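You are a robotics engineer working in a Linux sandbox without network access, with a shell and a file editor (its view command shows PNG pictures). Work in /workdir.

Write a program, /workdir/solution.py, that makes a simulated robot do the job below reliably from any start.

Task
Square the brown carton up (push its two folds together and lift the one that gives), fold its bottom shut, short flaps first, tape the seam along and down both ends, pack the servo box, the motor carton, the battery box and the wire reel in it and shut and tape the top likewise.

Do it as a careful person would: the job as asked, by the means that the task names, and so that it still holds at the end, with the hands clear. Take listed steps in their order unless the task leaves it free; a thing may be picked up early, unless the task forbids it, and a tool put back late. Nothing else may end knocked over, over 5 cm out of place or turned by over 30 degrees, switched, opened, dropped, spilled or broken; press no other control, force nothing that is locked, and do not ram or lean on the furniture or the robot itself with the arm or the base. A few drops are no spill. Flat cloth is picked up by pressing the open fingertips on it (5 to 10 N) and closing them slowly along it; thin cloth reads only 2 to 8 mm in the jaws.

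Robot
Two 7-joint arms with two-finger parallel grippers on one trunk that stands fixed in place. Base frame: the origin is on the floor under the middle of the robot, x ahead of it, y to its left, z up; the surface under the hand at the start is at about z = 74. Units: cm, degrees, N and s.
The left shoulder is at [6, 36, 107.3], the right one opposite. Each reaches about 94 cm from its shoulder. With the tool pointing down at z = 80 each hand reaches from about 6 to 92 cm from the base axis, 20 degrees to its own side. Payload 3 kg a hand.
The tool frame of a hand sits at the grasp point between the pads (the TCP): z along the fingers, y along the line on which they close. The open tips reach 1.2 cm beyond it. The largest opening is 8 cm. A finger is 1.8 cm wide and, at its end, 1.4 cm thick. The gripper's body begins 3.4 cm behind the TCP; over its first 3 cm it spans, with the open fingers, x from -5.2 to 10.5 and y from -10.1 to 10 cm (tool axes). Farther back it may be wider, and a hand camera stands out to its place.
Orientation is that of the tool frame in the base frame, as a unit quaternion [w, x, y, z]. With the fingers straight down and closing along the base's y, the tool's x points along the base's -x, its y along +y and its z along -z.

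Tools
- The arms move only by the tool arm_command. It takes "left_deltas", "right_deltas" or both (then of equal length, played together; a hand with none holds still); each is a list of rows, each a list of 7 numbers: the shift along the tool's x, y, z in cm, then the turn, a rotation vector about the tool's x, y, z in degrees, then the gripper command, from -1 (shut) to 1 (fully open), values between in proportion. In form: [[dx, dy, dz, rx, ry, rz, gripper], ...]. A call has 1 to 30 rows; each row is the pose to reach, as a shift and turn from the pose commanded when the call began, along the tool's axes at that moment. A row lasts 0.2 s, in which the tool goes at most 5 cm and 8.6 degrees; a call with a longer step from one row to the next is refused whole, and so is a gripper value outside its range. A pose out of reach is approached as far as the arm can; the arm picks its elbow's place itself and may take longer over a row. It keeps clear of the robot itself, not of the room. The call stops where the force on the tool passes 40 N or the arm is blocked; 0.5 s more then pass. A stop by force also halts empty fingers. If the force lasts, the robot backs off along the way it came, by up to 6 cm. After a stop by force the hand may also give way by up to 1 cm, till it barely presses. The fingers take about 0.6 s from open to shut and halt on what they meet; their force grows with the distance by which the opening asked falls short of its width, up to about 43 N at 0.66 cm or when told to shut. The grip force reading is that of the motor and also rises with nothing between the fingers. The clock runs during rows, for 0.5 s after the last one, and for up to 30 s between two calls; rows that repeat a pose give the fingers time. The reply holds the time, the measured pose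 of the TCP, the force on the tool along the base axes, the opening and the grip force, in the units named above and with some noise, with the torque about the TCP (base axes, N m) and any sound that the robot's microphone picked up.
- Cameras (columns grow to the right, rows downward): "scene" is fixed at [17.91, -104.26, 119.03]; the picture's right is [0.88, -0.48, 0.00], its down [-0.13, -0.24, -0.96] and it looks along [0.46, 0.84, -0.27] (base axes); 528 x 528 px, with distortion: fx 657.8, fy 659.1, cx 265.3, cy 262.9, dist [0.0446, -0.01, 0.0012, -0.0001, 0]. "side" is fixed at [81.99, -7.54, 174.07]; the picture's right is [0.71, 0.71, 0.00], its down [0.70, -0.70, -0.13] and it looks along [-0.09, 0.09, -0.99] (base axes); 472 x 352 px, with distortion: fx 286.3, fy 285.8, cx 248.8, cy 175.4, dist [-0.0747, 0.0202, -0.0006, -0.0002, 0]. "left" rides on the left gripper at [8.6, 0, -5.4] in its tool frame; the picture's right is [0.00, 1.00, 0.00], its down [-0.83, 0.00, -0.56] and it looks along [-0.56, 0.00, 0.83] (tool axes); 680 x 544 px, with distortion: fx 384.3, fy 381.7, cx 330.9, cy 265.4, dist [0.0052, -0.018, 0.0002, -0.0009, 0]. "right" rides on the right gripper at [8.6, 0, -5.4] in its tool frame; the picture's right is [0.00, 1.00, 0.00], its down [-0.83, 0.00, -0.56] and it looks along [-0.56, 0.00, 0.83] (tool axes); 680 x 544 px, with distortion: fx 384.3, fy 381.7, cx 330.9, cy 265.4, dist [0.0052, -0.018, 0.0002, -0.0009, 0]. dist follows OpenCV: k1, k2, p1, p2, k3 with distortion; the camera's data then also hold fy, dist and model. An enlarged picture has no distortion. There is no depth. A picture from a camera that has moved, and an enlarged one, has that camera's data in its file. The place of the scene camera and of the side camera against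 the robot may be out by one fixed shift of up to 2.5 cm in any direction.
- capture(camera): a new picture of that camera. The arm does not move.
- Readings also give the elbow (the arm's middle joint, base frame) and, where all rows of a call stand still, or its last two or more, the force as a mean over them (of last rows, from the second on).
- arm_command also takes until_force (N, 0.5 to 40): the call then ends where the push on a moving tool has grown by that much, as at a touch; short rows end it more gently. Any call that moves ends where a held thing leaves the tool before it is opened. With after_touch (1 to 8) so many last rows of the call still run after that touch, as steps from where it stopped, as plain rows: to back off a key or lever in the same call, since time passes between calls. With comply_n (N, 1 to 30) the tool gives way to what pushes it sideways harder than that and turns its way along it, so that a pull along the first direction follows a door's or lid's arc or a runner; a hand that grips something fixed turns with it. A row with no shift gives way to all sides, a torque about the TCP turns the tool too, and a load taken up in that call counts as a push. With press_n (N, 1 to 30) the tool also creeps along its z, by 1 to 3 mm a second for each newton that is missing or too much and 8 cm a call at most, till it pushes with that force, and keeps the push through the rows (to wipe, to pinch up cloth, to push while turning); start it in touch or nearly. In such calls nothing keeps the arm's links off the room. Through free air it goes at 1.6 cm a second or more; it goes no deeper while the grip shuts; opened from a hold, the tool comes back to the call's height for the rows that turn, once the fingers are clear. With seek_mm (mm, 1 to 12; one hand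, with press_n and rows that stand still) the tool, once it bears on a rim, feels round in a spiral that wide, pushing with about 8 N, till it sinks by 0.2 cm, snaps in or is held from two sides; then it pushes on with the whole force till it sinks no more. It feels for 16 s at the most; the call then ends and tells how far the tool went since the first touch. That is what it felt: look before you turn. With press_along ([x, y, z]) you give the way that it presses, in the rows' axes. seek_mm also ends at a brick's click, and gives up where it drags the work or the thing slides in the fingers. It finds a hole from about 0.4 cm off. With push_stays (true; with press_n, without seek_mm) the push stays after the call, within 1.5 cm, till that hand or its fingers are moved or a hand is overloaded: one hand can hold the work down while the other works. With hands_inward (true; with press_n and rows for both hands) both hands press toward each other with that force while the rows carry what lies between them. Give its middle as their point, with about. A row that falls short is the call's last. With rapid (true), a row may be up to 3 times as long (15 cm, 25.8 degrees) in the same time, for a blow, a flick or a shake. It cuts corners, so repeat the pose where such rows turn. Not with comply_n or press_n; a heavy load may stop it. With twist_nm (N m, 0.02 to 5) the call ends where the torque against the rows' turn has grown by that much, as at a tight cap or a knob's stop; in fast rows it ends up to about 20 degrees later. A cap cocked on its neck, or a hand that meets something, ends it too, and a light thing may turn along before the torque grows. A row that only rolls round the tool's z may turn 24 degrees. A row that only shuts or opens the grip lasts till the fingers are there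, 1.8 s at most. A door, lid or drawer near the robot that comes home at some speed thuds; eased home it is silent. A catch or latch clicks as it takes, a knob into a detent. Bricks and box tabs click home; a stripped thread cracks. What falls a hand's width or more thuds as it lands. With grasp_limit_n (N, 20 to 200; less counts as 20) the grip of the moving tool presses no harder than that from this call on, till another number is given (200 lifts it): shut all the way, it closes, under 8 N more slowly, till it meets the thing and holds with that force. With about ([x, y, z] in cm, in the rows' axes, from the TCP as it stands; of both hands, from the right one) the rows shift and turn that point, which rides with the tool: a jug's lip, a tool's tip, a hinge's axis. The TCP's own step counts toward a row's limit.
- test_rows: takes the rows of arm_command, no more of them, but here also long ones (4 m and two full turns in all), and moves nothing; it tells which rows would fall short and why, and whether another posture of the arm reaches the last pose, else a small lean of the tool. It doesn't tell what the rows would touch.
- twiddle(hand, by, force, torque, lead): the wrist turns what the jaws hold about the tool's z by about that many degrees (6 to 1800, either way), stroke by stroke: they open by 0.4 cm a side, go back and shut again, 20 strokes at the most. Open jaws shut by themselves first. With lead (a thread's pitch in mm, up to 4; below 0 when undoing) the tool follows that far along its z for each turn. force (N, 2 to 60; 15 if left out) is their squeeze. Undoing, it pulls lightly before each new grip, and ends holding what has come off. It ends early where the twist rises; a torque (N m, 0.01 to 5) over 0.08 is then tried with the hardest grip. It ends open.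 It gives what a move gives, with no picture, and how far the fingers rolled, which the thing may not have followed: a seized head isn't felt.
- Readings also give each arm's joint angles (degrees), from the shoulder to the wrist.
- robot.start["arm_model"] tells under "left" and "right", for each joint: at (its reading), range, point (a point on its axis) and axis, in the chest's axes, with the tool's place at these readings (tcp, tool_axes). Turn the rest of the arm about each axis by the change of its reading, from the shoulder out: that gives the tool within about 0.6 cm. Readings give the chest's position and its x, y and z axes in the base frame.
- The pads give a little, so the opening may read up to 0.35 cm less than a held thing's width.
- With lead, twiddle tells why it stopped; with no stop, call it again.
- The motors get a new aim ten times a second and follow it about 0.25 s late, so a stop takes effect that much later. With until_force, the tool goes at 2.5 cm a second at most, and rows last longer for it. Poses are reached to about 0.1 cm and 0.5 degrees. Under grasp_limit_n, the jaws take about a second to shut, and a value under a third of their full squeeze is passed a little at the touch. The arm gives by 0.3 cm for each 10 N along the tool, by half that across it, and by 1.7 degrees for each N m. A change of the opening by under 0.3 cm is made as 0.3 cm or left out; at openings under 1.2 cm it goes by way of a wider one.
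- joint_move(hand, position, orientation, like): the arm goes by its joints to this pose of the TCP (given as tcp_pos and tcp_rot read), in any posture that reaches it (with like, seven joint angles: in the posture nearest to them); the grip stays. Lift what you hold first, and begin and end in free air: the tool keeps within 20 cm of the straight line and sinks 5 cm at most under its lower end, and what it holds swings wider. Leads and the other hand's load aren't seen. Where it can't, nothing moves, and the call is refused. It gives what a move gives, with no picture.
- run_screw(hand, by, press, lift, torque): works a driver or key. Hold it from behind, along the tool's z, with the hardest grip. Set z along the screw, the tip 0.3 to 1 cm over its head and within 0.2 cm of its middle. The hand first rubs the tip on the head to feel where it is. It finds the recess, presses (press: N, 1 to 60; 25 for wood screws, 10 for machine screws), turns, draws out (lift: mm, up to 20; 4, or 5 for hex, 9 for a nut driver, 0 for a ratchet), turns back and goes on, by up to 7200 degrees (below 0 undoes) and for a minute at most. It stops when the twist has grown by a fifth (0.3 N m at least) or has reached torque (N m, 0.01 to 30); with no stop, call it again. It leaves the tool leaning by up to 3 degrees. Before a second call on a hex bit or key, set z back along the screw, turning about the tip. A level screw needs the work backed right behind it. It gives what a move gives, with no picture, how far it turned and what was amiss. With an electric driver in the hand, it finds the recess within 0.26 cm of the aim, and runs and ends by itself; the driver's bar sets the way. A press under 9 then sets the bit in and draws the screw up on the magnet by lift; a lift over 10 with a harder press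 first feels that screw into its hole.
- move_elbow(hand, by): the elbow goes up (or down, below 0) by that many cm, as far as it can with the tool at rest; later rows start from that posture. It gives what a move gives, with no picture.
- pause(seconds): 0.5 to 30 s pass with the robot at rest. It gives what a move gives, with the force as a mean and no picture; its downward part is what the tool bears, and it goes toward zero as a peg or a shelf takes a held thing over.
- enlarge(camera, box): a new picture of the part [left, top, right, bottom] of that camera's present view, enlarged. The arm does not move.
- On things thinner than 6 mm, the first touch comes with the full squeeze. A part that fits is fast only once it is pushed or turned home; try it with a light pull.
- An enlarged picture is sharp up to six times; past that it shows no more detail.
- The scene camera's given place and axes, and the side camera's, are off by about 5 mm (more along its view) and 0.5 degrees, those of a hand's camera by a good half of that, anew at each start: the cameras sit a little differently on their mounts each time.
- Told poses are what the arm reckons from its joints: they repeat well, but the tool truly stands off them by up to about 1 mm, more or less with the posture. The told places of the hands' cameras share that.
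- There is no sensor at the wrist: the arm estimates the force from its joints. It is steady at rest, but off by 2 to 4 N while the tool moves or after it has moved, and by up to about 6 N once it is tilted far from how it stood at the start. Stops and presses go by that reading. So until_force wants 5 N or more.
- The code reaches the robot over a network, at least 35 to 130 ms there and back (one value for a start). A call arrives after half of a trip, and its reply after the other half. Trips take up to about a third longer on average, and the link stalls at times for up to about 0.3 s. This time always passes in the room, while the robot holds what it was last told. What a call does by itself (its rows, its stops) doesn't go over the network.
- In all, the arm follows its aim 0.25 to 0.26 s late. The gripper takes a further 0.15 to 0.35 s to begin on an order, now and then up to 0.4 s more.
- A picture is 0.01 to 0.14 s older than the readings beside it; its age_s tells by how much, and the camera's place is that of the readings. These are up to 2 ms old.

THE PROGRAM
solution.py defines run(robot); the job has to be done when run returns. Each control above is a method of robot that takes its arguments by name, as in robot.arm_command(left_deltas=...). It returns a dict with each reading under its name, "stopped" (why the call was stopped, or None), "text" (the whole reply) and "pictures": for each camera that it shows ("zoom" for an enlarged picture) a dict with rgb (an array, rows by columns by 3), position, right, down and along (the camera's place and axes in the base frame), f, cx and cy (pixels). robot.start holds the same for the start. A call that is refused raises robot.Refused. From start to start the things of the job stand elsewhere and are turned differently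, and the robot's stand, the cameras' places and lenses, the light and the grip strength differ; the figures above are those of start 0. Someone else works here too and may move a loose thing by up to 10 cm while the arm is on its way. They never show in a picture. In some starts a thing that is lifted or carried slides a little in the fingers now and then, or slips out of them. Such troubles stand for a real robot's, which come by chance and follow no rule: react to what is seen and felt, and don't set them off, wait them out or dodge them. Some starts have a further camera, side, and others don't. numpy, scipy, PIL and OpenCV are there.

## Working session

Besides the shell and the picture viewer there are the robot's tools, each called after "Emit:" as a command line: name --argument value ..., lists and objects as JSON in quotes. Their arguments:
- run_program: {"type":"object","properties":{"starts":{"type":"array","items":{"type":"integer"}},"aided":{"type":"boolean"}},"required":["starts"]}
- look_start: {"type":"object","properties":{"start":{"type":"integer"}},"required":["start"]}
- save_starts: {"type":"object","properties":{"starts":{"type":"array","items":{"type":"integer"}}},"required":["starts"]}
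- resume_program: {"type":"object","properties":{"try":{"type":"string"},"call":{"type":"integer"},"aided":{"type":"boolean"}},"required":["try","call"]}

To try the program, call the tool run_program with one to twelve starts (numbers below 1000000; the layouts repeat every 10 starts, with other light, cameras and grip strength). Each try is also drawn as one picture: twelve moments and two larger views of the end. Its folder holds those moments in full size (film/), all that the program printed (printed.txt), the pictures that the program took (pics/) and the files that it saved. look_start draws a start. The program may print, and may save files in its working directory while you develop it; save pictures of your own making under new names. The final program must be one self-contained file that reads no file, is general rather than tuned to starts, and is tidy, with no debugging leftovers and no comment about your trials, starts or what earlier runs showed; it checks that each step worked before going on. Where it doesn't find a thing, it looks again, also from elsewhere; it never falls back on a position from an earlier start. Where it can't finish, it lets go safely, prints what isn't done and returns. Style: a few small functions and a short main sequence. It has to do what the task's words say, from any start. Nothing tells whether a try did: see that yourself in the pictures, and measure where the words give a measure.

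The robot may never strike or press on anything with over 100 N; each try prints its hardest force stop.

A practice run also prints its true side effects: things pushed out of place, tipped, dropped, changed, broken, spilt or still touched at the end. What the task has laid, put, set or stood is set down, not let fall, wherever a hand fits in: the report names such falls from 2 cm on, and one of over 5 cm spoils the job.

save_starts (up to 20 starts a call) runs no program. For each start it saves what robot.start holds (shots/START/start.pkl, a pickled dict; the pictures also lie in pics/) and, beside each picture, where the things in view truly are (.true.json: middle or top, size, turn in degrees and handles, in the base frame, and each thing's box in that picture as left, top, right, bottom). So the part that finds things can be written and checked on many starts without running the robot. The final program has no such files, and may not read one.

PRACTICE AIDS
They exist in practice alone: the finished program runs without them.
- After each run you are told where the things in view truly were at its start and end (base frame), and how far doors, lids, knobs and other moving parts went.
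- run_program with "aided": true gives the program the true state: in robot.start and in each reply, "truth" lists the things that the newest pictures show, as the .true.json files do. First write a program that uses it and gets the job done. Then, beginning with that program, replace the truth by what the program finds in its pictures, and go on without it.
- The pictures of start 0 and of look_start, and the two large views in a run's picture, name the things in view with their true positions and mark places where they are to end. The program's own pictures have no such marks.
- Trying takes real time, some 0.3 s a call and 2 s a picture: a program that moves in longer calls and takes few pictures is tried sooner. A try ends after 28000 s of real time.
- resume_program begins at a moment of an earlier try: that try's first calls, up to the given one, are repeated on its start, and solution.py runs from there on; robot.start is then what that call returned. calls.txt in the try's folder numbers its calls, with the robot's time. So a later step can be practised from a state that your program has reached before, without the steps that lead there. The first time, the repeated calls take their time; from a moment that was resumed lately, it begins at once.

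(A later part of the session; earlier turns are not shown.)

Emit:
run_program --starts '[80,81,82,83,84,85,86,87,88,89]' --aided true

```text
start 80: the program ran to its end; ended at 778 s after 431 calls; force stops 0; side effects: none; picture: runs/055_start80/film.png
truly, at the start (base frame, cm): brown carton middle [75.6, -4.7, 74.2], turned -91.0 degrees; servo box middle [78.6, 14.8, 76.1], turned -175.0 degrees; brown carton inside top [71.1, -4.6, 81.8], turned -91.0 degrees; motor carton middle [69.8, 14.9, 75.9], turned -93.0 degrees; battery box middle [78.4, 25.5, 76.0], turned 176.0 degrees; wire reel middle [69.4, 25.4, 76.0], turned -179.0 degrees; brown carton back bottom flap middle [66.4, -19.5, 75.1], turned to 0.0 degrees (shut 90.0, open 0.0); brown carton right bottom flap middle [66.8, -23.1, 74.4], turned to -0.0 degrees (shut 90.0, open 0.0); brown carton front bottom flap middle [66.7, -4.5, 74.2], turned to 0.0 degrees (shut 90.0, open 0.0); brown carton left bottom flap middle [67.1, -1.0, 74.8], turned to 0.0 degrees (shut 90.0, open 0.0); brown carton back wall middle [75.3, -19.7, 75.1], turned to 178.0 degrees (shut 90.0, open 0.0); brown carton right wall middle [75.3, -23.2, 74.4], turned to 2.0 degrees (shut 90.0, open 0.0); spares tray middle [74.1, 20.2, 74.6], turned -179.0 degrees; brown carton left wall middle [75.6, -1.2, 74.8], turned to 2.0 degrees (shut 90.0, open 0.0); brown carton back top flap middle [84.2, -19.8, 75.1], turned to 0.0 degrees (shut 90.0, open 0.0); brown carton right top flap middle [83.8, -23.3, 74.4], turned to -0.0 degrees (shut 90.0, open 0.0)
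truly, at the end (base frame, cm): brown carton middle [67.4, -7.9, 79.2], turned -20.0 degrees; servo box middle [66.4, -11.3, 76.0], turned -109.0 degrees; brown carton inside top [64.8, -15.1, 74.8], turned -20.0 degrees; motor carton middle [63.7, -18.5, 75.8], turned 70.0 degrees; battery box middle [63.7, -18.5, 78.9], turned 70.0 degrees; wire reel middle [66.2, -11.6, 79.3], turned 170.0 degrees; brown carton right top flap middle [71.7, -17.6, 83.9], turned to 90.0 degrees (shut 90.0, open 0.0); brown carton left top flap middle [57.9, -12.5, 83.9], turned to 90.0 degrees (shut 90.0, open 0.0); brown carton right wall middle [75.3, -18.9, 79.2], turned to 89.7 degrees (shut 90.0, open 0.0); brown carton left wall middle [54.3, -11.2, 79.2], turned to 89.7 degrees (shut 90.0, open 0.0); brown carton back top flap middle [63.5, -18.7, 84.3], turned to 90.2 degrees (shut 90.0, open 0.0); brown carton front top flap middle [66.1, -11.4, 84.3], turned to 90.3 degrees (shut 90.0, open 0.0); brown carton left bottom flap middle [57.9, -12.5, 74.7], turned to 91.4 degrees (shut 90.0, open 0.0); brown carton back wall middle [62.2, -22.3, 79.2], turned to 90.3 degrees (shut 90.0, open 0.0); brown carton back bottom flap middle [63.5, -18.7, 74.2], turned to 90.0 degrees (shut 90.0, open 0.0); brown carton front bottom flap middle [66.1, -11.4, 74.2], turned to 90.0 degrees (shut 90.0, open 0.0)
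truly, parts that move: brown carton back bottom flap turns from 90 (shut) to 0 (open) degrees: 0 at the start, -2.4 to 90.3 on the way, 90 at the end; brown carton right bottom flap turns from 90 (shut) to 0 (open) degrees: -0 at the start, -0 to 139.8 on the way, 89.7 at the end; brown carton front bottom flap turns from 90 (shut) to 0 (open) degrees: 0 at the start, 0 to 90.3 on the way, 90 at the end; brown carton left bottom flap turns from 90 (shut) to 0 (open) degrees: 0 at the start, 0 to 157.4 on the way, 91.4 at the end; brown carton back wall turns from 90 (shut) to 0 (open) degrees: 178 at the start, 45 to 178 on the way, 90.3 at the end; brown carton right wall turns from 90 (shut) to 0 (open) degrees: 2 at the start, 2 to 135 on the way, 89.7 at the end; brown carton left wall turns from 90 (shut) to 0 (open) degrees: 2 at the start, 2 to 135 on the way, 89.7 at the end; brown carton back top flap turns from 90 (shut) to 0 (open) degrees: 0 at the start, -115.7 to 90.3 on the way, 90.2 at the end
Done: the carton is packed and taped.

start 81: the program ran to its end; ended at 555 s after 341 calls; force stops 2, the hardest at 40 N; side effects: none; picture: runs/055_start81/film.png
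truly, at the start (base frame, cm): brown carton middle [71.0, 4.3, 74.2], turned -91.0 degrees; servo box middle [78.6, 33.8, 76.1], turned -99.0 degrees; brown carton inside top [66.6, 4.4, 81.8], turned -91.0 degrees; motor carton middle [76.3, 25.3, 75.9], turned -17.0 degrees; battery box middle [68.2, 36.3, 76.0], turned -108.0 degrees; wire reel middle [65.9, 27.6, 76.0], turned -103.0 degrees; spares tray middle [72.2, 30.8, 74.6], turned -103.0 degrees; brown carton left bottom flap middle [62.6, 7.9, 74.8], turned to 0.0 degrees (shut 90.0, open 0.0); brown carton back bottom flap middle [61.9, -10.6, 75.1], turned to 0.0 degrees (shut 90.0, open 0.0); brown carton front bottom flap middle [62.1, 4.4, 74.2], turned to 0.0 degrees (shut 90.0, open 0.0); brown carton right bottom flap middle [62.2, -14.1, 74.4], turned to -0.0 degrees (shut 90.0, open 0.0); brown carton left wall middle [71.1, 7.8, 74.8], turned to 2.0 degrees (shut 90.0, open 0.0); brown carton back wall middle [70.8, -10.7, 75.1], turned to 178.0 degrees (shut 90.0, open 0.0); brown carton left top flap middle [79.6, 7.7, 74.8], turned to 0.0 degrees (shut 90.0, open 0.0); brown carton right wall middle [70.7, -14.2, 74.4], turned to 2.0 degrees (shut 90.0, open 0.0)
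truly, at the end (base frame, cm): brown carton middle [65.2, 2.1, 88.8], turned 160.0 degrees; servo box middle [78.6, 33.8, 76.1], turned -99.0 degrees; brown carton inside top [61.6, -4.8, 93.2], turned 160.0 degrees; motor carton middle [76.3, 25.3, 75.9], turned -17.0 degrees; battery box middle [68.2, 36.3, 76.0], turned -108.0 degrees; wire reel middle [65.9, 27.6, 76.0], turned -103.0 degrees; brown carton back bottom flap middle [60.0, -8.3, 93.7], turned to 89.6 degrees (shut 90.0, open 0.0); brown carton back wall middle [59.9, -12.3, 88.8], turned to 90.7 degrees (shut 90.0, open 0.0); brown carton left bottom flap middle [68.3, -7.1, 95.1], turned to 89.9 degrees (shut 90.0, open 0.0); brown carton left wall middle [72.8, -8.8, 91.4], turned to 89.3 degrees (shut 90.0, open 0.0); brown carton right bottom flap middle [54.7, -2.4, 91.6], turned to 89.9 degrees (shut 90.0, open 0.0); brown carton front bottom flap middle [62.8, -1.1, 93.7], turned to 90.2 degrees (shut 90.0, open 0.0); brown carton back top flap middle [61.9, -13.0, 80.2], turned to 0.7 degrees (shut 90.0, open 0.0); red tape gun middle [69.6, -26.5, 76.9], turned -112.0 degrees; brown carton right wall middle [52.3, -1.5, 86.2], turned to 89.3 degrees (shut 90.0, open 0.0); brown carton left top flap middle [74.6, -9.4, 83.2], turned to -0.0 degrees (shut 90.0, open 0.0)
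truly, parts that move: brown carton left bottom flap turns from 90 (shut) to 0 (open) degrees: 0 at the start, 0 to 150.1 on the way, 89.9 at the end; brown carton back bottom flap turns from 90 (shut) to 0 (open) degrees: 0 at the start, -2.3 to 90.3 on the way, 89.6 at the end; brown carton front bottom flap turns from 90 (shut) to 0 (open) degrees: 0 at the start, 0 to 90.4 on the way, 90.2 at the end; brown carton right bottom flap turns from 90 (shut) to 0 (open) degrees: -0 at the start, -0 to 149 on the way, 89.9 at the end; brown carton left wall turns from 90 (shut) to 0 (open) degrees: 2 at the start, 2 to 135 on the way, 89.3 at the end; brown carton back wall turns from 90 (shut) to 0 (open) degrees: 178 at the start, 45 to 178 on the way, 90.7 at the end; brown carton left top flap turns from 90 (shut) to 0 (open) degrees: 0 at the start, 0 to 0 on the way, -0 at the end; brown carton right wall turns from 90 (shut) to 0 (open) degrees: 2 at the start, 2 to 135 on the way, 89.3 at the end
ured one
turn the carton over: the carton is not seen lying or standing as it should
turn the carton over: stopped in row 9 (right hand): the force on the tool passed its limit at 40 N (the readings are from after the stop); the commanded pose is now the measured one
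turn the carton over: the carton is not seen lying or standing as it should
turn the carton over: the carton is not seen lying or standing as it should
turn the carton over: the carton is not seen lying or standing as it should
Not done: turn the carton over; spread the long top flaps; spread the short top flaps; pack the servo box; pack the motor carton; pack the battery box; pack the wire reel; fold the top shut; tape the top

start 82: the program ran to its end; ended at 631 s after 406 calls; force stops 0; side effects: none; picture: runs/055_start82/film.png
truly, at the start (base frame, cm): brown carton middle [74.2, 1.3, 74.2], turned -103.0 degrees; servo box middle [72.0, 25.1, 76.1], turned 99.0 degrees; brown carton inside top [69.9, 2.3, 81.8], turned -103.0 degrees; motor carton middle [71.5, 33.9, 75.9], turned -179.0 degrees; battery box middle [82.6, 26.0, 76.0], turned 90.0 degrees; wire reel middle [82.1, 35.0, 76.0], turned 95.0 degrees; brown carton back bottom flap middle [62.2, -11.3, 75.1], turned to 0.0 degrees (shut 90.0, open 0.0); brown carton right bottom flap middle [61.8, -14.8, 74.4], turned to -0.0 degrees (shut 90.0, open 0.0); brown carton front bottom flap middle [65.6, 3.3, 74.2], turned to 0.0 degrees (shut 90.0, open 0.0); brown carton left bottom flap middle [66.7, 6.7, 74.8], turned to 0.0 degrees (shut 90.0, open 0.0); brown carton back wall middle [70.9, -13.3, 75.1], turned to 178.0 degrees (shut 90.0, open 0.0); brown carton right wall middle [70.1, -16.7, 74.4], turned to 2.0 degrees (shut 90.0, open 0.0); brown carton left wall middle [75.0, 4.8, 74.8], turned to 2.0 degrees (shut 90.0, open 0.0); spares tray middle [77.1, 29.9, 74.6], turned 95.0 degrees; brown carton back top flap middle [79.6, -15.2, 75.1], turned to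 0.0 degrees (shut 90.0, open 0.0); brown carton right top flap middle [78.4, -18.6, 74.4], turned to -0.0 degrees (shut 90.0, open 0.0)
truly, at the end (base frame, cm): brown carton middle [66.8, 1.3, 79.2], turned -21.0 degrees; servo box middle [65.4, -2.0, 76.1], turned 69.0 degrees; brown carton inside top [64.1, -5.9, 74.8], turned -21.0 degrees; motor carton middle [62.7, -9.1, 75.8], turned -111.0 degrees; battery box middle [82.6, 26.0, 76.0], turned 90.0 degrees; wire reel middle [82.1, 35.0, 76.0], turned 95.0 degrees; brown carton back top flap middle [60.1, -16.4, 85.8], turned to -67.4 degrees (shut 90.0, open 0.0); brown carton right top flap middle [76.7, -10.7, 87.0], turned to -37.4 degrees (shut 90.0, open 0.0); brown carton back wall middle [61.4, -13.1, 79.2], turned to 90.4 degrees (shut 90.0, open 0.0); brown carton front top flap middle [68.0, 4.6, 85.9], turned to -65.8 degrees (shut 90.0, open 0.0); brown carton left top flap middle [51.6, -1.1, 87.0], turned to -35.4 degrees (shut 90.0, open 0.0)
truly, parts that move: brown carton back bottom flap turns from 90 (shut) to 0 (open) degrees: 0 at the start, -2.2 to 90.3 on the way, 90 at the end; brown carton right bottom flap turns from 90 (shut) to 0 (open) degrees: -0 at the start, -0 to 150 on the way, 89.9 at the end; brown carton front bottom flap turns from 90 (shut) to 0 (open) degrees: 0 at the start, 0 to 90.3 on the way, 90.2 at the end; brown carton left bottom flap turns from 90 (shut) to 0 (open) degrees: 0 at the start, 0 to 145.7 on the way, 89.9 at the end; brown carton back wall turns from 90 (shut) to 0 (open) degrees: 178 at the start, 45 to 178 on the way, 90.4 at the end; brown carton right wall turns from 90 (shut) to 0 (open) degrees: 2 at the start, 2 to 135 on the way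, 89.6 at the end; brown carton left wall turns from 90 (shut) to 0 (open) degrees: 2 at the start, 2 to 135 on the way, 89.6 at the end; brown carton back top flap turns from 90 (shut) to 0 (open) degrees: 0 at the start, -115.8 to 1 on the way, -67.4 at the end
pack the battery box: the battery box has been moved
pack the battery box: the battery box has been moved
pack the battery box: the battery box has been moved
pack the battery box: the battery box has been moved
pack the battery box: the battery box has been moved
pack the battery box: the battery box has been moved
Not done: pack the battery box; pack the wire reel; fold the top shut; tape the top

start 83: the program ran to its end; ended at 746 s after 432 calls; force stops 0; side effects: none; picture: runs/055_start83/film.png
truly, at the start (base frame, cm): brown carton middle [67.0, 2.5, 74.2], turned -81.0 degrees; servo box middle [74.5, 27.1, 76.1], turned -174.0 degrees; brown carton inside top [62.6, 1.7, 81.8], turned -81.0 degrees; motor carton middle [65.7, 27.1, 75.9], turned -92.0 degrees; battery box middle [74.1, 37.8, 76.0], turned 177.0 degrees; wire reel middle [65.1, 37.7, 76.0], turned -178.0 degrees; brown carton front bottom flap middle [58.2, 1.0, 74.2], turned to 0.0 degrees (shut 90.0, open 0.0); brown carton left bottom flap middle [58.0, 4.5, 74.8], turned to 0.0 degrees (shut 90.0, open 0.0); spares tray middle [69.9, 32.4, 74.6], turned -178.0 degrees; brown carton back bottom flap middle [60.7, -13.8, 75.1], turned to 0.0 degrees (shut 90.0, open 0.0); brown carton right bottom flap middle [61.6, -17.2, 74.4], turned to -0.0 degrees (shut 90.0, open 0.0); brown carton left wall middle [66.4, 5.9, 74.8], turned to 2.0 degrees (shut 90.0, open 0.0); brown carton back wall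 middle [69.4, -12.3, 75.1], turned to 178.0 degrees (shut 90.0, open 0.0); brown carton right wall middle [70.0, -15.8, 74.4], turned to 2.0 degrees (shut 90.0, open 0.0)
truly, at the end (base frame, cm): brown carton middle [67.0, 5.0, 79.2], turned -20.0 degrees; servo box middle [66.0, 1.6, 76.0], turned -110.0 degrees; brown carton inside top [64.4, -2.2, 74.8], turned -20.0 degrees; motor carton middle [63.5, -5.6, 75.8], turned 70.0 degrees; battery box middle [63.5, -5.5, 78.9], turned 70.0 degrees; wire reel middle [66.0, 1.4, 79.3], turned 161.0 degrees; brown carton right top flap middle [71.4, -4.8, 83.9], turned to 90.0 degrees (shut 90.0, open 0.0); brown carton left top flap middle [57.6, 0.3, 83.9], turned to 90.0 degrees (shut 90.0, open 0.0); brown carton right wall middle [75.1, -6.0, 79.2], turned to 89.1 degrees (shut 90.0, open 0.0); brown carton left wall middle [54.0, 1.5, 79.2], turned to 89.1 degrees (shut 90.0, open 0.0); brown carton back top flap middle [63.3, -5.9, 84.3], turned to 90.2 degrees (shut 90.0, open 0.0); brown carton front top flap middle [65.7, 1.4, 84.3], turned to 90.3 degrees (shut 90.0, open 0.0); brown carton left bottom flap middle [57.6, 0.3, 74.5], turned to 89.7 degrees (shut 90.0, open 0.0); brown carton back wall middle [62.0, -9.5, 79.2], turned to 90.9 degrees (shut 90.0, open 0.0); brown carton back bottom flap middle [63.3, -5.9, 74.2], turned to 90.0 degrees (shut 90.0, open 0.0); brown carton front bottom flap middle [65.7, 1.4, 74.2], turned to 90.0 degrees (shut 90.0, open 0.0)
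truly, parts that move: brown carton front bottom flap turns from 90 (shut) to 0 (open) degrees: 0 at the start, 0 to 90.3 on the way, 90 at the end; brown carton left bottom flap turns from 90 (shut) to 0 (open) degrees: 0 at the start, 0 to 148.4 on the way, 89.7 at the end; brown carton back bottom flap turns from 90 (shut) to 0 (open) degrees: 0 at the start, -2.2 to 90.3 on the way, 90 at the end; brown carton right bottom flap turns from 90 (shut) to 0 (open) degrees: -0 at the start, -0 to 145.6 on the way, 89.7 at the end; brown carton left wall turns from 90 (shut) to 0 (open) degrees: 2 at the start, 2 to 135 on the way, 89.1 at the end; brown carton back wall turns from 90 (shut) to 0 (open) degrees: 178 at the start, 45 to 178 on the way, 90.9 at the end; brown carton right wall turns from 90 (shut) to 0 (open) degrees: 2 at the start, 2 to 135 on the way, 89.1 at the end; brown carton right top flap turns from 90 (shut) to 0 (open) degrees: -0 at the start, -71.3 to 143.1 on the way, 90 at the end
Done: the carton is packed and taped.

start 84: the program ran to its end; ended at 737 s after 430 calls; force stops 0; side effects: none; picture: runs/055_start84/film.png
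truly, at the start (base frame, cm): brown carton middle [68.0, 4.9, 74.2], turned -69.0 degrees; servo box middle [78.4, 28.1, 76.1], turned 176.0 degrees; brown carton inside top [63.8, 3.3, 81.8], turned -69.0 degrees; motor carton middle [69.7, 29.5, 75.9], turned -102.0 degrees; battery box middle [79.9, 38.7, 76.0], turned 167.0 degrees; wire reel middle [71.0, 40.1, 76.0], turned 172.0 degrees; brown carton back bottom flap middle [65.0, -12.3, 75.1], turned to 0.0 degrees (shut 90.0, open 0.0); brown carton right bottom flap middle [66.6, -15.4, 74.4], turned to -0.0 degrees (shut 90.0, open 0.0); brown carton front bottom flap middle [59.7, 1.8, 74.2], turned to 0.0 degrees (shut 90.0, open 0.0); brown carton left bottom flap middle [58.8, 5.2, 74.8], turned to 0.0 degrees (shut 90.0, open 0.0); brown carton back wall middle [73.3, -9.1, 75.1], turned to 178.0 degrees (shut 90.0, open 0.0); brown carton left wall middle [66.7, 8.2, 74.8], turned to 2.0 degrees (shut 90.0, open 0.0); red tape gun middle [73.5, -27.1, 76.9], turned 3.0 degrees; brown carton back top flap middle [81.6, -5.9, 75.1], turned to 0.0 degrees (shut 90.0, open 0.0); brown carton front top flap middle [76.3, 8.1, 74.2], turned to 0.0 degrees (shut 90.0, open 0.0); brown carton left top flap middle [74.7, 11.2, 74.8], turned to 0.0 degrees (shut 90.0, open 0.0)
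truly, at the end (base frame, cm): brown carton middle [66.8, 5.4, 79.2], turned -19.0 degrees; servo box middle [65.8, 1.9, 76.0], turned -109.0 degrees; brown carton inside top [64.3, -1.8, 74.8], turned -19.0 degrees; motor carton middle [63.4, -5.4, 75.8], turned 71.0 degrees; battery box middle [63.4, -5.3, 78.9], turned -109.0 degrees; wire reel middle [65.8, 1.6, 79.3], turned 150.0 degrees; brown carton left top flap middle [57.4, 0.5, 83.9], turned to 90.0 degrees (shut 90.0, open 0.0); brown carton right top flap middle [71.3, -4.3, 83.9], turned to 90.0 degrees (shut 90.0, open 0.0); brown carton left wall middle [53.8, 1.8, 79.2], turned to 89.6 degrees (shut 90.0, open 0.0); brown carton right wall middle [74.9, -5.5, 79.2], turned to 89.6 degrees (shut 90.0, open 0.0); brown carton front top flap middle [65.6, 1.8, 84.3], turned to 90.3 degrees (shut 90.0, open 0.0); brown carton back top flap middle [63.1, -5.5, 84.3], turned to 90.2 degrees (shut 90.0, open 0.0); brown carton left bottom flap middle [57.4, 0.5, 74.5], turned to 89.7 degrees (shut 90.0, open 0.0); brown carton back wall middle [61.9, -9.1, 79.2], turned to 90.4 degrees (shut 90.0, open 0.0); brown carton front bottom flap middle [65.6, 1.8, 74.2], turned to 90.0 degrees (shut 90.0, open 0.0); brown carton back bottom flap middle [63.1, -5.5, 74.2], turned to 90.0 degrees (shut 90.0, open 0.0)
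truly, parts that move: brown carton back bottom flap turns from 90 (shut) to 0 (open) degrees: 0 at the start, -2.2 to 90.3 on the way, 90 at the end; brown carton right bottom flap turns from 90 (shut) to 0 (open) degrees: -0 at the start, -0 to 147.4 on the way, 89.7 at the end; brown carton front bottom flap turns from 90 (shut) to 0 (open) degrees: 0 at the start, 0 to 90.3 on the way, 90 at the end; brown carton left bottom flap turns from 90 (shut) to 0 (open) degrees: 0 at the start, 0 to 146.9 on the way, 89.7 at the end; brown carton back wall turns from 90 (shut) to 0 (open) degrees: 178 at the start, 45 to 178 on the way, 90.4 at the end; brown carton left wall turns from 90 (shut) to 0 (open) degrees: 2 at the start, 2 to 135 on the way, 89.6 at the end; brown carton back top flap turns from 90 (shut) to 0 (open) degrees: 0 at the start, -114.8 to 90.3 on the way, 90.2 at the end; brown carton front top flap turns from 90 (shut) to 0 (open) degrees: 0 at the start, -113.7 to 90.3 on the way, 90.3 at the end
Done: the carton is packed and taped.

start 85: the program ran to its end; ended at 780 s after 451 calls; force stops 0; side effects: none; picture: runs/055_start85/film.png
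truly, at the start (base frame, cm): brown carton middle [74.5, 2.2, 74.2], turned -104.0 degrees; servo box middle [68.8, 35.2, 76.1], turned 128.0 degrees; brown carton inside top [70.2, 3.2, 81.8], turned -104.0 degrees; motor carton middle [64.1, 42.7, 75.9], turned -150.0 degrees; battery box middle [77.7, 41.1, 76.0], turned 119.0 degrees; wire reel middle [72.8, 48.7, 76.0], turned 124.0 degrees; brown carton back bottom flap middle [62.4, -10.3, 75.1], turned to 0.0 degrees (shut 90.0, open 0.0); brown carton front bottom flap middle [65.9, 4.2, 74.2], turned to 0.0 degrees (shut 90.0, open 0.0); brown carton right bottom flap middle [61.9, -13.9, 74.4], turned to -0.0 degrees (shut 90.0, open 0.0); brown carton left bottom flap middle [67.1, 7.6, 74.8], turned to 0.0 degrees (shut 90.0, open 0.0); brown carton back wall middle [71.0, -12.4, 75.1], turned to 178.0 degrees (shut 90.0, open 0.0); brown carton right wall middle [70.2, -15.9, 74.4], turned to 2.0 degrees (shut 90.0, open 0.0); brown carton left wall middle [75.3, 5.6, 74.8], turned to 2.0 degrees (shut 90.0, open 0.0); brown carton back top flap middle [79.6, -14.5, 75.1], turned to 0.0 degrees (shut 90.0, open 0.0); brown carton front top flap middle [83.1, 0.1, 74.2], turned to 0.0 degrees (shut 90.0, open 0.0); brown carton right top flap middle [78.4, -17.8, 74.4], turned to -0.0 degrees (shut 90.0, open 0.0)
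truly, at the end (base frame, cm): brown carton middle [66.2, 3.3, 79.2], turned -20.0 degrees; servo box middle [65.2, -0.1, 76.0], turned 70.0 degrees; brown carton inside top [63.6, -4.0, 74.8], turned -20.0 degrees; motor carton middle [62.6, -7.5, 75.8], turned -110.0 degrees; wire reel middle [65.0, -0.6, 79.3], turned 93.0 degrees; brown carton right top flap middle [70.6, -6.6, 83.9], turned to 90.0 degrees (shut 90.0, open 0.0); brown carton left top flap middle [56.8, -1.4, 83.9], turned to 90.0 degrees (shut 90.0, open 0.0); brown carton left wall middle [53.2, -0.2, 79.2], turned to 89.0 degrees (shut 90.0, open 0.0); brown carton right wall middle [74.2, -7.9, 79.2], turned to 89.0 degrees (shut 90.0, open 0.0); brown carton back top flap middle [62.5, -7.7, 84.3], turned to 90.2 degrees (shut 90.0, open 0.0); brown carton front top flap middle [64.9, -0.3, 84.3], turned to 90.3 degrees (shut 90.0, open 0.0); brown carton right bottom flap middle [70.6, -6.6, 74.5], turned to 89.7 degrees (shut 90.0, open 0.0); brown carton left bottom flap middle [56.8, -1.4, 74.5], turned to 89.7 degrees (shut 90.0, open 0.0); brown carton back wall middle [61.2, -11.3, 79.2], turned to 91.0 degrees (shut 90.0, open 0.0); brown carton back bottom flap middle [62.5, -7.7, 74.2], turned to 90.0 degrees (shut 90.0, open 0.0); brown carton front bottom flap middle [64.9, -0.3, 74.2], turned to 90.0 degrees (shut 90.0, open 0.0)
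truly, parts that move: brown carton back bottom flap turns from 90 (shut) to 0 (open) degrees: 0 at the start, -2.3 to 90.3 on the way, 90 at the end; brown carton front bottom flap turns from 90 (shut) to 0 (open) degrees: 0 at the start, 0 to 90.3 on the way, 90 at the end; brown carton right bottom flap turns from 90 (shut) to 0 (open) degrees: -0 at the start, -0 to 152 on the way, 89.7 at the end; brown carton left bottom flap turns from 90 (shut) to 0 (open) degrees: 0 at the start, 0 to 144.4 on the way, 89.7 at the end; brown carton back wall turns from 90 (shut) to 0 (open) degrees: 178 at the start, 45 to 178 on the way, 91 at the end; brown carton right wall turns from 90 (shut) to 0 (open) degrees: 2 at the start, 2 to 135 on the way, 89 at the end; brown carton left wall turns from 90 (shut) to 0 (open) degrees: 2 at the start, 2 to 135 on the way, 89 at the end; brown carton back top flap turns from 90 (shut) to 0 (open) degrees: 0 at the start, -113.9 to 90.3 on the way, 90.2 at the end
pack the battery box: the battery box has been moved
Done: the carton is packed and taped.

start 86: the program ran to its end; ended at 757 s after 443 calls; force stops 0; side effects: none; picture: runs/055_start86/film.png
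truly, at the start (base frame, cm): brown carton middle [73.4, 0.3, 74.2], turned -110.0 degrees; servo box middle [75.9, 36.7, 76.1], turned -9.0 degrees; brown carton inside top [69.2, 1.9, 81.8], turned -110.0 degrees; motor carton middle [84.4, 34.5, 75.9], turned 73.0 degrees; battery box middle [73.6, 26.3, 76.0], turned -18.0 degrees; wire reel middle [82.3, 24.1, 76.0], turned -13.0 degrees; brown carton back bottom flap middle [59.8, -10.7, 75.1], turned to 0.0 degrees (shut 90.0, open 0.0); brown carton right bottom flap middle [59.0, -14.1, 74.4], turned to -0.0 degrees (shut 90.0, open 0.0); spares tray middle [79.0, 30.4, 74.6], turned -13.0 degrees; brown carton front bottom flap middle [65.0, 3.4, 74.2], turned to 0.0 degrees (shut 90.0, open 0.0); brown carton back wall middle [68.2, -13.7, 75.1], turned to 178.0 degrees (shut 90.0, open 0.0); brown carton left bottom flap middle [66.6, 6.6, 74.8], turned to 0.0 degrees (shut 90.0, open 0.0)
truly, at the end (base frame, cm): brown carton middle [67.9, 0.9, 79.2], turned -20.0 degrees; servo box middle [66.8, -2.5, 76.0], turned -110.0 degrees; brown carton inside top [65.2, -6.3, 74.8], turned -20.0 degrees; motor carton middle [64.2, -9.7, 75.8], turned -110.0 degrees; battery box middle [64.2, -9.7, 78.9], turned 69.0 degrees; wire reel middle [66.7, -3.0, 79.3], turned -24.0 degrees; brown carton right top flap middle [72.2, -9.0, 83.9], turned to 90.0 degrees (shut 90.0, open 0.0); brown carton left top flap middle [58.5, -3.8, 83.9], turned to 90.0 degrees (shut 90.0, open 0.0); brown carton right wall middle [75.8, -10.3, 79.2], turned to 88.8 degrees (shut 90.0, open 0.0); brown carton left wall middle [54.8, -2.5, 79.2], turned to 88.8 degrees (shut 90.0, open 0.0); brown carton front top flap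 middle [66.5, -2.7, 84.3], turned to 90.3 degrees (shut 90.0, open 0.0); brown carton back top flap middle [64.1, -10.1, 84.3], turned to 90.2 degrees (shut 90.0, open 0.0); brown carton left bottom flap middle [58.5, -3.8, 74.5], turned to 89.7 degrees (shut 90.0, open 0.0); brown carton back wall middle [62.8, -13.6, 79.2], turned to 91.2 degrees (shut 90.0, open 0.0); brown carton back bottom flap middle [64.1, -10.1, 74.2], turned to 90.0 degrees (shut 90.0, open 0.0); brown carton front bottom flap middle [66.5, -2.7, 74.2], turned to 90.0 degrees (shut 90.0, open 0.0)
truly, parts that move: brown carton back bottom flap turns from 90 (shut) to 0 (open) degrees: 0 at the start, -2.3 to 90.3 on the way, 90 at the end; brown carton right bottom flap turns from 90 (shut) to 0 (open) degrees: -0 at the start, -0 to 146.5 on the way, 89.7 at the end; brown carton front bottom flap turns from 90 (shut) to 0 (open) degrees: 0 at the start, 0 to 90.3 on the way, 90 at the end; brown carton back wall turns from 90 (shut) to 0 (open) degrees: 178 at the start, 45 to 178 on the way, 91.2 at the end; brown carton left bottom flap turns from 90 (shut) to 0 (open) degrees: 0 at the start, 0 to 148.8 on the way, 89.7 at the end; brown carton back top flap turns from 90 (shut) to 0 (open) degrees: 0 at the start, -115.3 to 90.3 on the way, 90.2 at the end; brown carton right top flap turns from 90 (shut) to 0 (open) degrees: -0 at the start, -65.5 to 147.6 on the way, 90 at the end; brown carton right wall turns from 90 (shut) to 0 (open) degrees: 2 at the start, 2 to 90.1 on the way, 88.8 at the end
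Done: the carton is packed and taped.

start 87: the program ran to its end; ended at 850 s after 497 calls; force stops 1, the hardest at 42 N; side effects: none; picture: runs/055_start87/film.png
truly, at the start (base frame, cm): brown carton middle [71.0, 0.5, 74.2], turned -90.0 degrees; servo box middle [66.9, 36.7, 76.1], turned 76.0 degrees; brown carton inside top [66.5, 0.5, 81.8], turned -90.0 degrees; motor carton middle [69.9, 45.0, 75.9], turned 158.0 degrees; battery box middle [77.1, 33.4, 76.0], turned 67.0 degrees; wire reel middle [80.1, 41.9, 76.0], turned 72.0 degrees; spares tray middle [73.5, 39.2, 74.6], turned 72.0 degrees; brown carton back bottom flap middle [62.1, -14.5, 75.1], turned to 0.0 degrees (shut 90.0, open 0.0); brown carton front bottom flap middle [62.1, 0.5, 74.2], turned to 0.0 degrees (shut 90.0, open 0.0); brown carton left bottom flap middle [62.5, 4.0, 74.8], turned to 0.0 degrees (shut 90.0, open 0.0); brown carton right bottom flap middle [62.5, -18.0, 74.4], turned to -0.0 degrees (shut 90.0, open 0.0); brown carton back wall middle [71.0, -14.5, 75.1], turned to 178.0 degrees (shut 90.0, open 0.0)
truly, at the end (base frame, cm): brown carton middle [67.7, 1.7, 79.2], turned -20.0 degrees; servo box middle [66.7, -1.7, 76.0], turned 70.0 degrees; brown carton inside top [65.1, -5.5, 74.8], turned -20.0 degrees; motor carton middle [64.1, -9.1, 75.8], turned -110.0 degrees; battery box middle [64.0, -9.2, 78.9], turned -110.0 degrees; wire reel middle [66.7, -2.0, 79.3], turned 47.0 degrees; brown carton left top flap middle [58.3, -2.9, 83.9], turned to 90.0 degrees (shut 90.0, open 0.0); brown carton right top flap middle [72.1, -8.1, 83.9], turned to 90.0 degrees (shut 90.0, open 0.0); brown carton left wall middle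 [54.6, -1.7, 79.2], turned to 89.1 degrees (shut 90.0, open 0.0); brown carton right wall middle [75.7, -9.3, 79.2], turned to 89.1 degrees (shut 90.0, open 0.0); brown carton front top flap middle [66.4, -1.8, 84.3], turned to 90.3 degrees (shut 90.0, open 0.0); brown carton back top flap middle [63.9, -9.2, 84.3], turned to 90.2 degrees (shut 90.0, open 0.0); brown carton left bottom flap middle [58.2, -2.9, 74.5], turned to 89.7 degrees (shut 90.0, open 0.0); brown carton back wall middle [62.6, -12.8, 79.2], turned to 90.9 degrees (shut 90.0, open 0.0); brown carton front bottom flap middle [66.4, -1.8, 74.2], turned to 90.0 degrees (shut 90.0, open 0.0); brown carton back bottom flap middle [63.9, -9.2, 74.2], turned to 90.0 degrees (shut 90.0, open 0.0)
truly, parts that move: brown carton back bottom flap turns from 90 (shut) to 0 (open) degrees: 0 at the start, -2.3 to 90.4 on the way, 90 at the end; brown carton front bottom flap turns from 90 (shut) to 0 (open) degrees: 0 at the start, 0 to 90.3 on the way, 90 at the end; brown carton left bottom flap turns from 90 (shut) to 0 (open) degrees: 0 at the start, 0 to 143 on the way, 89.7 at the end; brown carton right bottom flap turns from 90 (shut) to 0 (open) degrees: -0 at the start, -0 to 151.4 on the way, 89.7 at the end; brown carton back wall turns from 90 (shut) to 0 (open) degrees: 178 at the start, 45 to 178 on the way, 90.9 at the end; brown carton right wall turns from 90 (shut) to 0 (open) degrees: 2 at the start, 2 to 135 on the way, 89.1 at the end; brown carton right top flap turns from 90 (shut) to 0 (open) degrees: -0 at the start, -68.3 to 146.9 on the way, 90 at the end; brown carton back top flap turns from 90 (shut) to 0 (open) degrees: 0 at the start, -113.8 to 90.3 on the way, 90.2 at the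 end
tape the bottom: stopped in row 21 (right hand): the force on the tool passed its limit at 42 N (the readings are from after the stop); the commanded pose is now the measured one
tape the top: stopped in row 24 (right hand): the held thing left the tool; the commanded pose is now the measured one
Done: the carton is packed and taped.

start 88: the program ran to its end; ended at 758 s after 428 calls; force stops 0; side effects: none; picture: runs/055_start88/film.png
truly, at the start (base frame, cm): brown carton middle [73.4, -0.5, 74.2], turned -100.0 degrees; servo box middle [83.5, 20.0, 76.1], turned -179.0 degrees; brown carton inside top [69.0, 0.3, 81.8], turned -100.0 degrees; motor carton middle [74.7, 20.8, 75.9], turned -97.0 degrees; battery box middle [84.1, 30.7, 76.0], turned 172.0 degrees; wire reel middle [75.1, 31.4, 76.0], turned 177.0 degrees; brown carton back bottom flap middle [62.1, -13.7, 75.1], turned to 0.0 degrees (shut 90.0, open 0.0); brown carton back wall middle [70.8, -15.3, 75.1], turned to 178.0 degrees (shut 90.0, open 0.0); brown carton back top flap middle [79.6, -16.8, 75.1], turned to 0.0 degrees (shut 90.0, open 0.0); brown carton front bottom flap middle [64.7, 1.0, 74.2], turned to 0.0 degrees (shut 90.0, open 0.0); brown carton left bottom flap middle [65.7, 4.4, 74.8], turned to 0.0 degrees (shut 90.0, open 0.0); brown carton left wall middle [74.0, 2.9, 74.8], turned to 2.0 degrees (shut 90.0, open 0.0); brown carton front top flap middle [82.2, -2.1, 74.2], turned to 0.0 degrees (shut 90.0, open 0.0); brown carton left top flap middle [82.4, 1.4, 74.8], turned to 0.0 degrees (shut 90.0, open 0.0); red tape gun middle [77.7, -36.5, 76.9], turned -11.0 degrees; carton leaflet middle [104.4, -4.0, 87.3], turned -85.0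 degrees
truly, at the end (base frame, cm): brown carton middle [65.8, -2.9, 79.2], turned -19.0 degrees; servo box middle [64.7, -6.6, 76.0], turned -109.0 degrees; brown carton inside top [63.3, -10.2, 74.8], turned -19.0 degrees; motor carton middle [62.3, -13.7, 75.8], turned 71.0 degrees; battery box middle [62.3, -13.7, 78.9], turned 71.0 degrees; wire reel middle [64.8, -6.7, 79.3], turned 162.0 degrees; brown carton left top flap middle [56.4, -7.7, 83.9], turned to 90.0 degrees (shut 90.0, open 0.0); brown carton right top flap middle [70.3, -12.7, 83.9], turned to 90.0 degrees (shut 90.0, open 0.0); brown carton left wall middle [52.8, -6.5, 79.2], turned to 89.2 degrees (shut 90.0, open 0.0); brown carton right wall middle [73.9, -13.9, 79.2], turned to 89.2 degrees (shut 90.0, open 0.0); brown carton front top flap middle [64.6, -6.5, 84.3], turned to 90.3 degrees (shut 90.0, open 0.0); brown carton back top flap middle [62.2, -13.9, 84.3], turned to 90.2 degrees (shut 90.0, open 0.0); brown carton left bottom flap middle [56.4, -7.7, 74.5], turned to 89.7 degrees (shut 90.0, open 0.0); brown carton back wall middle [60.9, -17.5, 79.2], turned to 90.8 degrees (shut 90.0, open 0.0); brown carton front bottom flap middle [64.6, -6.5, 74.2], turned to 90.0 degrees (shut 90.0, open 0.0); brown carton back bottom flap middle [62.2, -13.9, 74.2], turned to 90.0 degrees (shut 90.0, open 0.0)
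truly, parts that move: brown carton back bottom flap turns from 90 (shut) to 0 (open) degrees: 0 at the start, -2.4 to 90.3 on the way, 90 at the end; brown carton back wall turns from 90 (shut) to 0 (open) degrees: 178 at the start, 45 to 178 on the way, 90.8 at the end; brown carton back top flap turns from 90 (shut) to 0 (open) degrees: 0 at the start, -114.7 to 90.3 on the way, 90.2 at the end; brown carton front bottom flap turns from 90 (shut) to 0 (open) degrees: 0 at the start, 0 to 90.3 on the way, 90 at the end; brown carton left bottom flap turns from 90 (shut) to 0 (open) degrees: 0 at the start, 0 to 144.3 on the way, 89.7 at the end; brown carton left wall turns from 90 (shut) to 0 (open) degrees: 2 at the start, 2 to 135 on the way, 89.2 at the end; brown carton front top flap turns from 90 (shut) to 0 (open) degrees: 0 at the start, -115.1 to 90.3 on the way, 90.3 at the end; brown carton left top flap turns from 90 (shut) to 0 (open) degrees: 0 at the start, -58.8 to 149.2 on the way, 90 at the end
Done: the carton is packed and taped.

start 89: the program ran to its end; ended at 741 s after 434 calls; force stops 0; side effects: none; picture: runs/055_start89/film.png
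truly, at the start (base frame, cm): brown carton middle [68.7, -10.2, 74.2], turned -73.0 degrees; servo box middle [79.0, 24.1, 76.1], turned -174.0 degrees; brown carton inside top [64.5, -11.5, 81.8], turned -73.0 degrees; motor carton middle [70.2, 24.0, 75.9], turned -92.0 degrees; battery box middle [78.5, 34.8, 76.0], turned 177.0 degrees; wire reel middle [69.5, 34.6, 76.0], turned -178.0 degrees; brown carton left bottom flap middle [59.6, -9.3, 74.8], turned to 0.0 degrees (shut 90.0, open 0.0); brown carton front bottom flap middle [60.2, -12.8, 74.2], turned to 0.0 degrees (shut 90.0, open 0.0); brown carton back bottom flap middle [64.7, -27.1, 75.1], turned to 0.0 degrees (shut 90.0, open 0.0); spares tray middle [74.3, 29.4, 74.6], turned -178.0 degrees; brown carton left wall middle [67.7, -6.8, 74.8], turned to 2.0 degrees (shut 90.0, open 0.0); brown carton right bottom flap middle [66.1, -30.4, 74.4], turned to -0.0 degrees (shut 90.0, open 0.0); brown carton back wall middle [73.2, -24.5, 75.1], turned to 178.0 degrees (shut 90.0, open 0.0); brown carton left top flap middle [75.8, -4.3, 74.8], turned to 0.0 degrees (shut 90.0, open 0.0); brown carton front top flap middle [77.2, -7.6, 74.2], turned to 0.0 degrees (shut 90.0, open 0.0); red tape gun middle [68.7, -43.0, 76.9], turned -6.0 degrees
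truly, at the end (base frame, cm): brown carton middle [66.8, 0.7, 79.2], turned -19.0 degrees; servo box middle [65.6, -2.7, 76.0], turned -110.0 degrees; brown carton inside top [64.2, -6.5, 74.8], turned -19.0 degrees; motor carton middle [63.1, -9.9, 75.8], turned 70.0 degrees; battery box middle [63.1, -9.9, 78.9], turned 70.0 degrees; wire reel middle [65.5, -3.0, 79.3], turned 164.0 degrees; brown carton right top flap middle [71.2, -9.0, 83.9], turned to 90.0 degrees (shut 90.0, open 0.0); brown carton left top flap middle [57.3, -4.1, 83.9], turned to 90.0 degrees (shut 90.0, open 0.0); brown carton right wall middle [74.8, -10.3, 79.2], turned to 89.4 degrees (shut 90.0, open 0.0); brown carton left wall middle [53.7, -2.8, 79.2], turned to 89.4 degrees (shut 90.0, open 0.0); brown carton back top flap middle [63.0, -10.2, 84.3], turned to 90.2 degrees (shut 90.0, open 0.0); brown carton front top flap middle [65.5, -2.9, 84.3], turned to 90.3 degrees (shut 90.0, open 0.0); brown carton left bottom flap middle [57.3, -4.1, 74.5], turned to 89.7 degrees (shut 90.0, open 0.0); brown carton back wall middle [61.8, -13.8, 79.2], turned to 90.6 degrees (shut 90.0, open 0.0); brown carton back bottom flap middle [63.0, -10.2, 74.2], turned to 90.0 degrees (shut 90.0, open 0.0); brown carton front bottom flap middle [65.5, -2.9, 74.2], turned to 90.0 degrees (shut 90.0, open 0.0)
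truly, parts that move: brown carton left bottom flap turns from 90 (shut) to 0 (open) degrees: 0 at the start, 0 to 147.6 on the way, 89.7 at the end; brown carton front bottom flap turns from 90 (shut) to 0 (open) degrees: 0 at the start, 0 to 90.3 on the way, 90 at the end; brown carton back bottom flap turns from 90 (shut) to 0 (open) degrees: 0 at the start, -2.3 to 90.3 on the way, 90 at the end; brown carton left wall turns from 90 (shut) to 0 (open) degrees: 2 at the start, 2 to 135 on the way, 89.4 at the end; brown carton right bottom flap turns from 90 (shut) to 0 (open) degrees: -0 at the start, -0 to 146.1 on the way, 89.7 at the end; brown carton back wall turns from 90 (shut) to 0 (open) degrees: 178 at the start, 45 to 178 on the way, 90.6 at the end; brown carton left top flap turns from 90 (shut) to 0 (open) degrees: 0 at the start, -63.5 to 145.7 on the way, 90 at the end; brown carton front top flap turns from 90 (shut) to 0 (open) degrees: 0 at the start, -113.4 to 90.3 on the way, 90.3 at the end
Done: the carton is packed and taped.
```

```bash
cd /workdir; grep -n -A60 "== tape the bottom" runs/055_start81/detail.txt | grep -v -E "fit[0-9]+ gun|rest:" | cut -c1-230 | head -70
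```

```text
160:== tape the bottom
161-  fit48 card [63.8  -5.68 69.98 89.28 93.61 53.26 52.16] overlap 0.974 (0.8s)
162-   ERR standing [-0.13 -0.1   0.  ] yaw -0.5 true corner 89.4
163-  #143 t252 find_thing:388  r[ 72.9 -34.6 113.7] F[0 1 2] g7.99
168-  #145 t254 find_thing:388  r[ 69.3 -32.5 100.8] F[2 0 1] g7.99
173-   FOUND tape gun 1 [ 70.58 -35.97] 4
174-   ERR tape gun [-0.11  0.04 -2.9 ] yaw -0.0 tilt 0
175-  #148 t258 take_gun:808  r[ 67.5 -38.1  84. ] F[0 0 0] g5.99
177-  #150 t262 take_gun:810  r[ 67.5 -38.1  76.9] F[ 0  1 -1] g5.99
178-  #151 t263 take_gun:810  r[ 67.5 -38.   76.9] F[ 0  1 -1] g2.2 G30
179-  #152 t270 tape:838  r[ 85.1 -21.6 104.2] F[-2  1 -8] g2.2 G30
180-  #153 t272 tape:838  r[ 87.7 -14.4 102.7] F[-2  1 -9] g2.2 G30
181-   MOVED red tape gun [ 70.7 -36.   76.9] -> [ 88.2 -13.7  98.7] 168.0 87
182-   HELD red tape gun [-3.67  1.7   0.83] yaw 168.0 tilt 87
183-  #155 t274 lay_tape:729  l[ 59.6  -4.1 103.2] F[-1 -1  2] g7.99
184-  #156 t276 lay_tape:730 joint_move l[ 59.5  -4.2 103.3] F[-2  0  1] g7.99
185-  #157 t277 lay_tape:731  l[59.5 -4.2 99.4] F[-3 -1  1] g7.99
186-  #158 t279 lay_tape:732  l[59.5 -4.2 93.4] F[-2  0 11] g5.9
187-  #159 t280 lay_tape:733  r[ 86.4 -13.9 102.3] F[-2  2 -9] g2.2 G30
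188-  #160 t281 lay_tape:734  r[ 85.4 -13.6 102.2] F[-1  2 -9] g2.2 G31
189-  #161 t282 lay_tape:734  r[ 85.2 -13.6 102.3] F[-2  1 -9] g2.2 G30
190-  #162 t283 lay_tape:734  r[ 85.  -13.4 102.3] F[-2  2 -9] g2.2 G30
191-  #163 t284 lay_tape:734  r[ 84.8 -13.3 102.3] F[-2  1 -9] g2.2 G30
192-  #164 t285 lay_tape:734  r[ 84.6 -13.3 102.2] F[ 0  0 -9] g2.2 G30
193-  #165 t285 lay_tape:734  r[ 84.4 -13.2 102.3] F[ 1  0 -9] g2.2 G30 heard=rip
194-   CREEP [-13.55  -4.55 -22.  ] -> [-12.1   -4.55 -22.  ]
195-  #166 t287 lay_tape:735  r[ 84.2 -13.2 105.3] F[ 3 -1 -7] g2.2 G30 heard=rip
196-   CREEP [-12.1  -1.5 -22. ] -> [-11.9  -1.5 -22. ]
197-  #167 t291 lay_tape:736  r[ 82.4 -12.5 108.8] F[-2  1 -9] g2.2 G30 heard=rip
198-  #168 t292 lay_tape:737  r[ 82.4 -12.5 108.6] F[-2  1 -9] g2.2 G30
199-  #169 t292 lay_tape:737  r[ 82.4 -12.5 108.4] F[ 0  0 -5] g2.2 G29
200-  #170 t293 lay_tape:737  r[ 82.4 -12.6 108.4] F[ 0 -1 -1] g2.2 G30 heard=rip
201-   CREEP [-10.3    1.75 -22.  ] -> [-10.3    1.05 -22.  ]
202-  #171 t295 lay_tape:738  r[ 79.6 -11.6 108.5] F[ 5 -1  4] g2.2 G30 heard=rip
203-  #172 t299 lay_tape:739  l[65.7 -0.5 95.3] F[-1 -1  2] g5.99
204-  #173 t301 lay_tape:740  l[65.7 -0.5 93.4] F[-4 -1 14] g6.01
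205-  #174 t307 lay_tape:741  r[ 53.4  -1.9 110.3] F[-2  2 -8] g2.2 G30 heard=rip, rip, rip
206-  #175 t312 lay_tape:742  r[ 37.5   3.9 101.2] F[ -2   1 -10] g2.2 G30
207-  #176 t313 lay_tape:743  r[ 38.1   3.7 101.3] F[ -1   1 -10] g2.2 G30
208-  #177 t314 lay_tape:743  r[ 38.2   3.6 101.3] F[-4  2 -8] g2.2 G30
209-  #178 t314 lay_tape:743  r[ 38.3   3.6 101.3] F[-7  3 -8] g2.2 G30 heard=rip
210-   CREEP [13.55 -1.6  62.  ] -> [12.85 -1.6  62.  ]
211-  #179 t316 lay_tape:744  r[38.5  3.6 98.8] F[-10   4  -5] g2.2 G30 heard=rip
212-   CREEP [12.85 -4.15 62.  ] -> [12.65 -4.15 62.  ]
213-  #180 t320 lay_tape:745  r[ 43.8   1.6 103.4] F[-4  0 -9] g2.21 G30 heard=snap
214-  #181 t321 lay_tape:746  r[ 40.6   2.8 103.3] F[-3  1 -7] g2.21 G30
215-  #182 t323 lay_tape:747  l[ 68.    5.7 103.4] F[-3 -2  1] g5.99
216-  #183 t325 lay_tape:748  r[ 47.4   0.3 109.5] F[-1  0 -8] g2.2 G30
217-   MOVED red tape gun [ 88.2 -13.7  98.7] -> [ 50.2   0.2 106.4] -28.0 88
218-   HELD red tape gun [-3.66  1.75  0.83] yaw -28.0 tilt 88
219-  #185 t331 tape:843  r[ 71.2 -37.9  95.4] F[-1  0 -3] g0.0 G21 stopped=stopped in row 27 (right hand): the held thing left the tool; the commanded pose is now the measured one TEXT: ['stopped in row 27 (right hand): the held 
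220-tape the bottom: stopped in row 27 (right hand): the held thing left the tool; the commanded pose is now the measured one
```

```bash
cd /workdir && grep -n -A32 "== pack the battery" runs/055_start82/detail.txt | grep -v "rest:" | cut -c1-200; grep -E "OFFSET" runs/055_start82/detail.txt
```

```text
317:== pack the battery box
318-  fit82 card [ 64.02  -5.62  69.14  90.57 -37.42 -67.96 -72.67] overlap 0.926 (1.1s)
319-  #287 t486 find_thing:388  l[ 74.9  28.7 113.6] F[ 1  1 -1] g8.01
320-  fit83 orange [ 82.6   26.39 -90.13] overlap 0.774 (0.1s)
321-  fit84 orange [ 82.57  26.41 -90.56] overlap 0.820 (0.2s)
322-  fit85 orange [ 82.17  26.73 -73.13] overlap 0.605 (0.1s)
323-  #289 t488 find_thing:388  l[82.4 21.7 91. ] F[1 2 1] g8.01
324-  fit86 orange [ 82.74  26.14 -90.03] overlap 0.925 (0.1s)
325-  fit87 orange [ 82.73  26.16 -90.05] overlap 0.905 (0.1s)
326-  fit88 orange [ 82.37  27.16 -86.02] overlap 0.721 (0.1s)
327-   FOUND battery box (6.4, 3.6, 3.2) [82.74 26.14] -90
328-   ERR battery box [-0.14  0.14 -2.  ] yaw -0.0 tilt 0
329-  #292 t490 take_part:863 joint_move l[82.4 21.6 90.9] F[ 2  2 -1] g8.01
330-  #293 t491 take_part:865  l[82.8 26.2 82.3] F[-1  1 -1] g5.8
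331-  fit89 orange [ 0.03 -0.69] overlap 0.667 (0.1s)
332-pack the battery box: the battery box has been moved
333-  #295 t492 lift_clear:910  l[82.8 26.2 82.3] F[-1  1 -1] g7.8
334-  #296 t496 lift_clear:911  l[ 82.5  25.8 110. ] F[ 2  0 -1] g7.8
335-  #297 t497 lift_clear:910  r[ 59.8 -23.6 121.3] F[0 1 0] g7.99
336-  #298 t498 lift_clear:911  r[ 59.6 -24.  123.2] F[0 2 0] g7.99
337-  #299 t499 withdraw:922 joint_move r[ 56. -30. 116.] F[ 0  2 -1] g7.99
338-  #300 t502 withdraw:922 joint_move l[ 56.  30. 116.] F[0 2 0] g7.8
342-  fit90 card [ 64.03  -5.6   68.93  90.75 -37.06 -67.12 -72.74] overlap 0.925 (0.8s)
343-  #307 t509 find_thing:388  l[ 74.9  28.6 113.7] F[2 2 0] g7.8
344-  fit91 orange [ 82.59  26.41 -89.57] overlap 0.778 (0.1s)
345-  fit92 orange [ 82.56  26.4  -91.55] overlap 0.822 (0.2s)
346-  fit93 orange [ 82.08  26.92 -79.31] overlap 0.608 (0.1s)
347-  #309 t511 find_thing:388  l[82.4 21.6 90.9] F[ 3  0 -1] g7.8
348-  fit94 orange [ 82.74  26.14 -90.04] overlap 0.917 (0.1s)
349-  fit95 orange [ 82.73  26.17 -90.24] overlap 0.893 (0.1s)
   OFFSET right [0.11 0.25 0.  ]
   OFFSET left [-0.03  0.45  0.  ]
```

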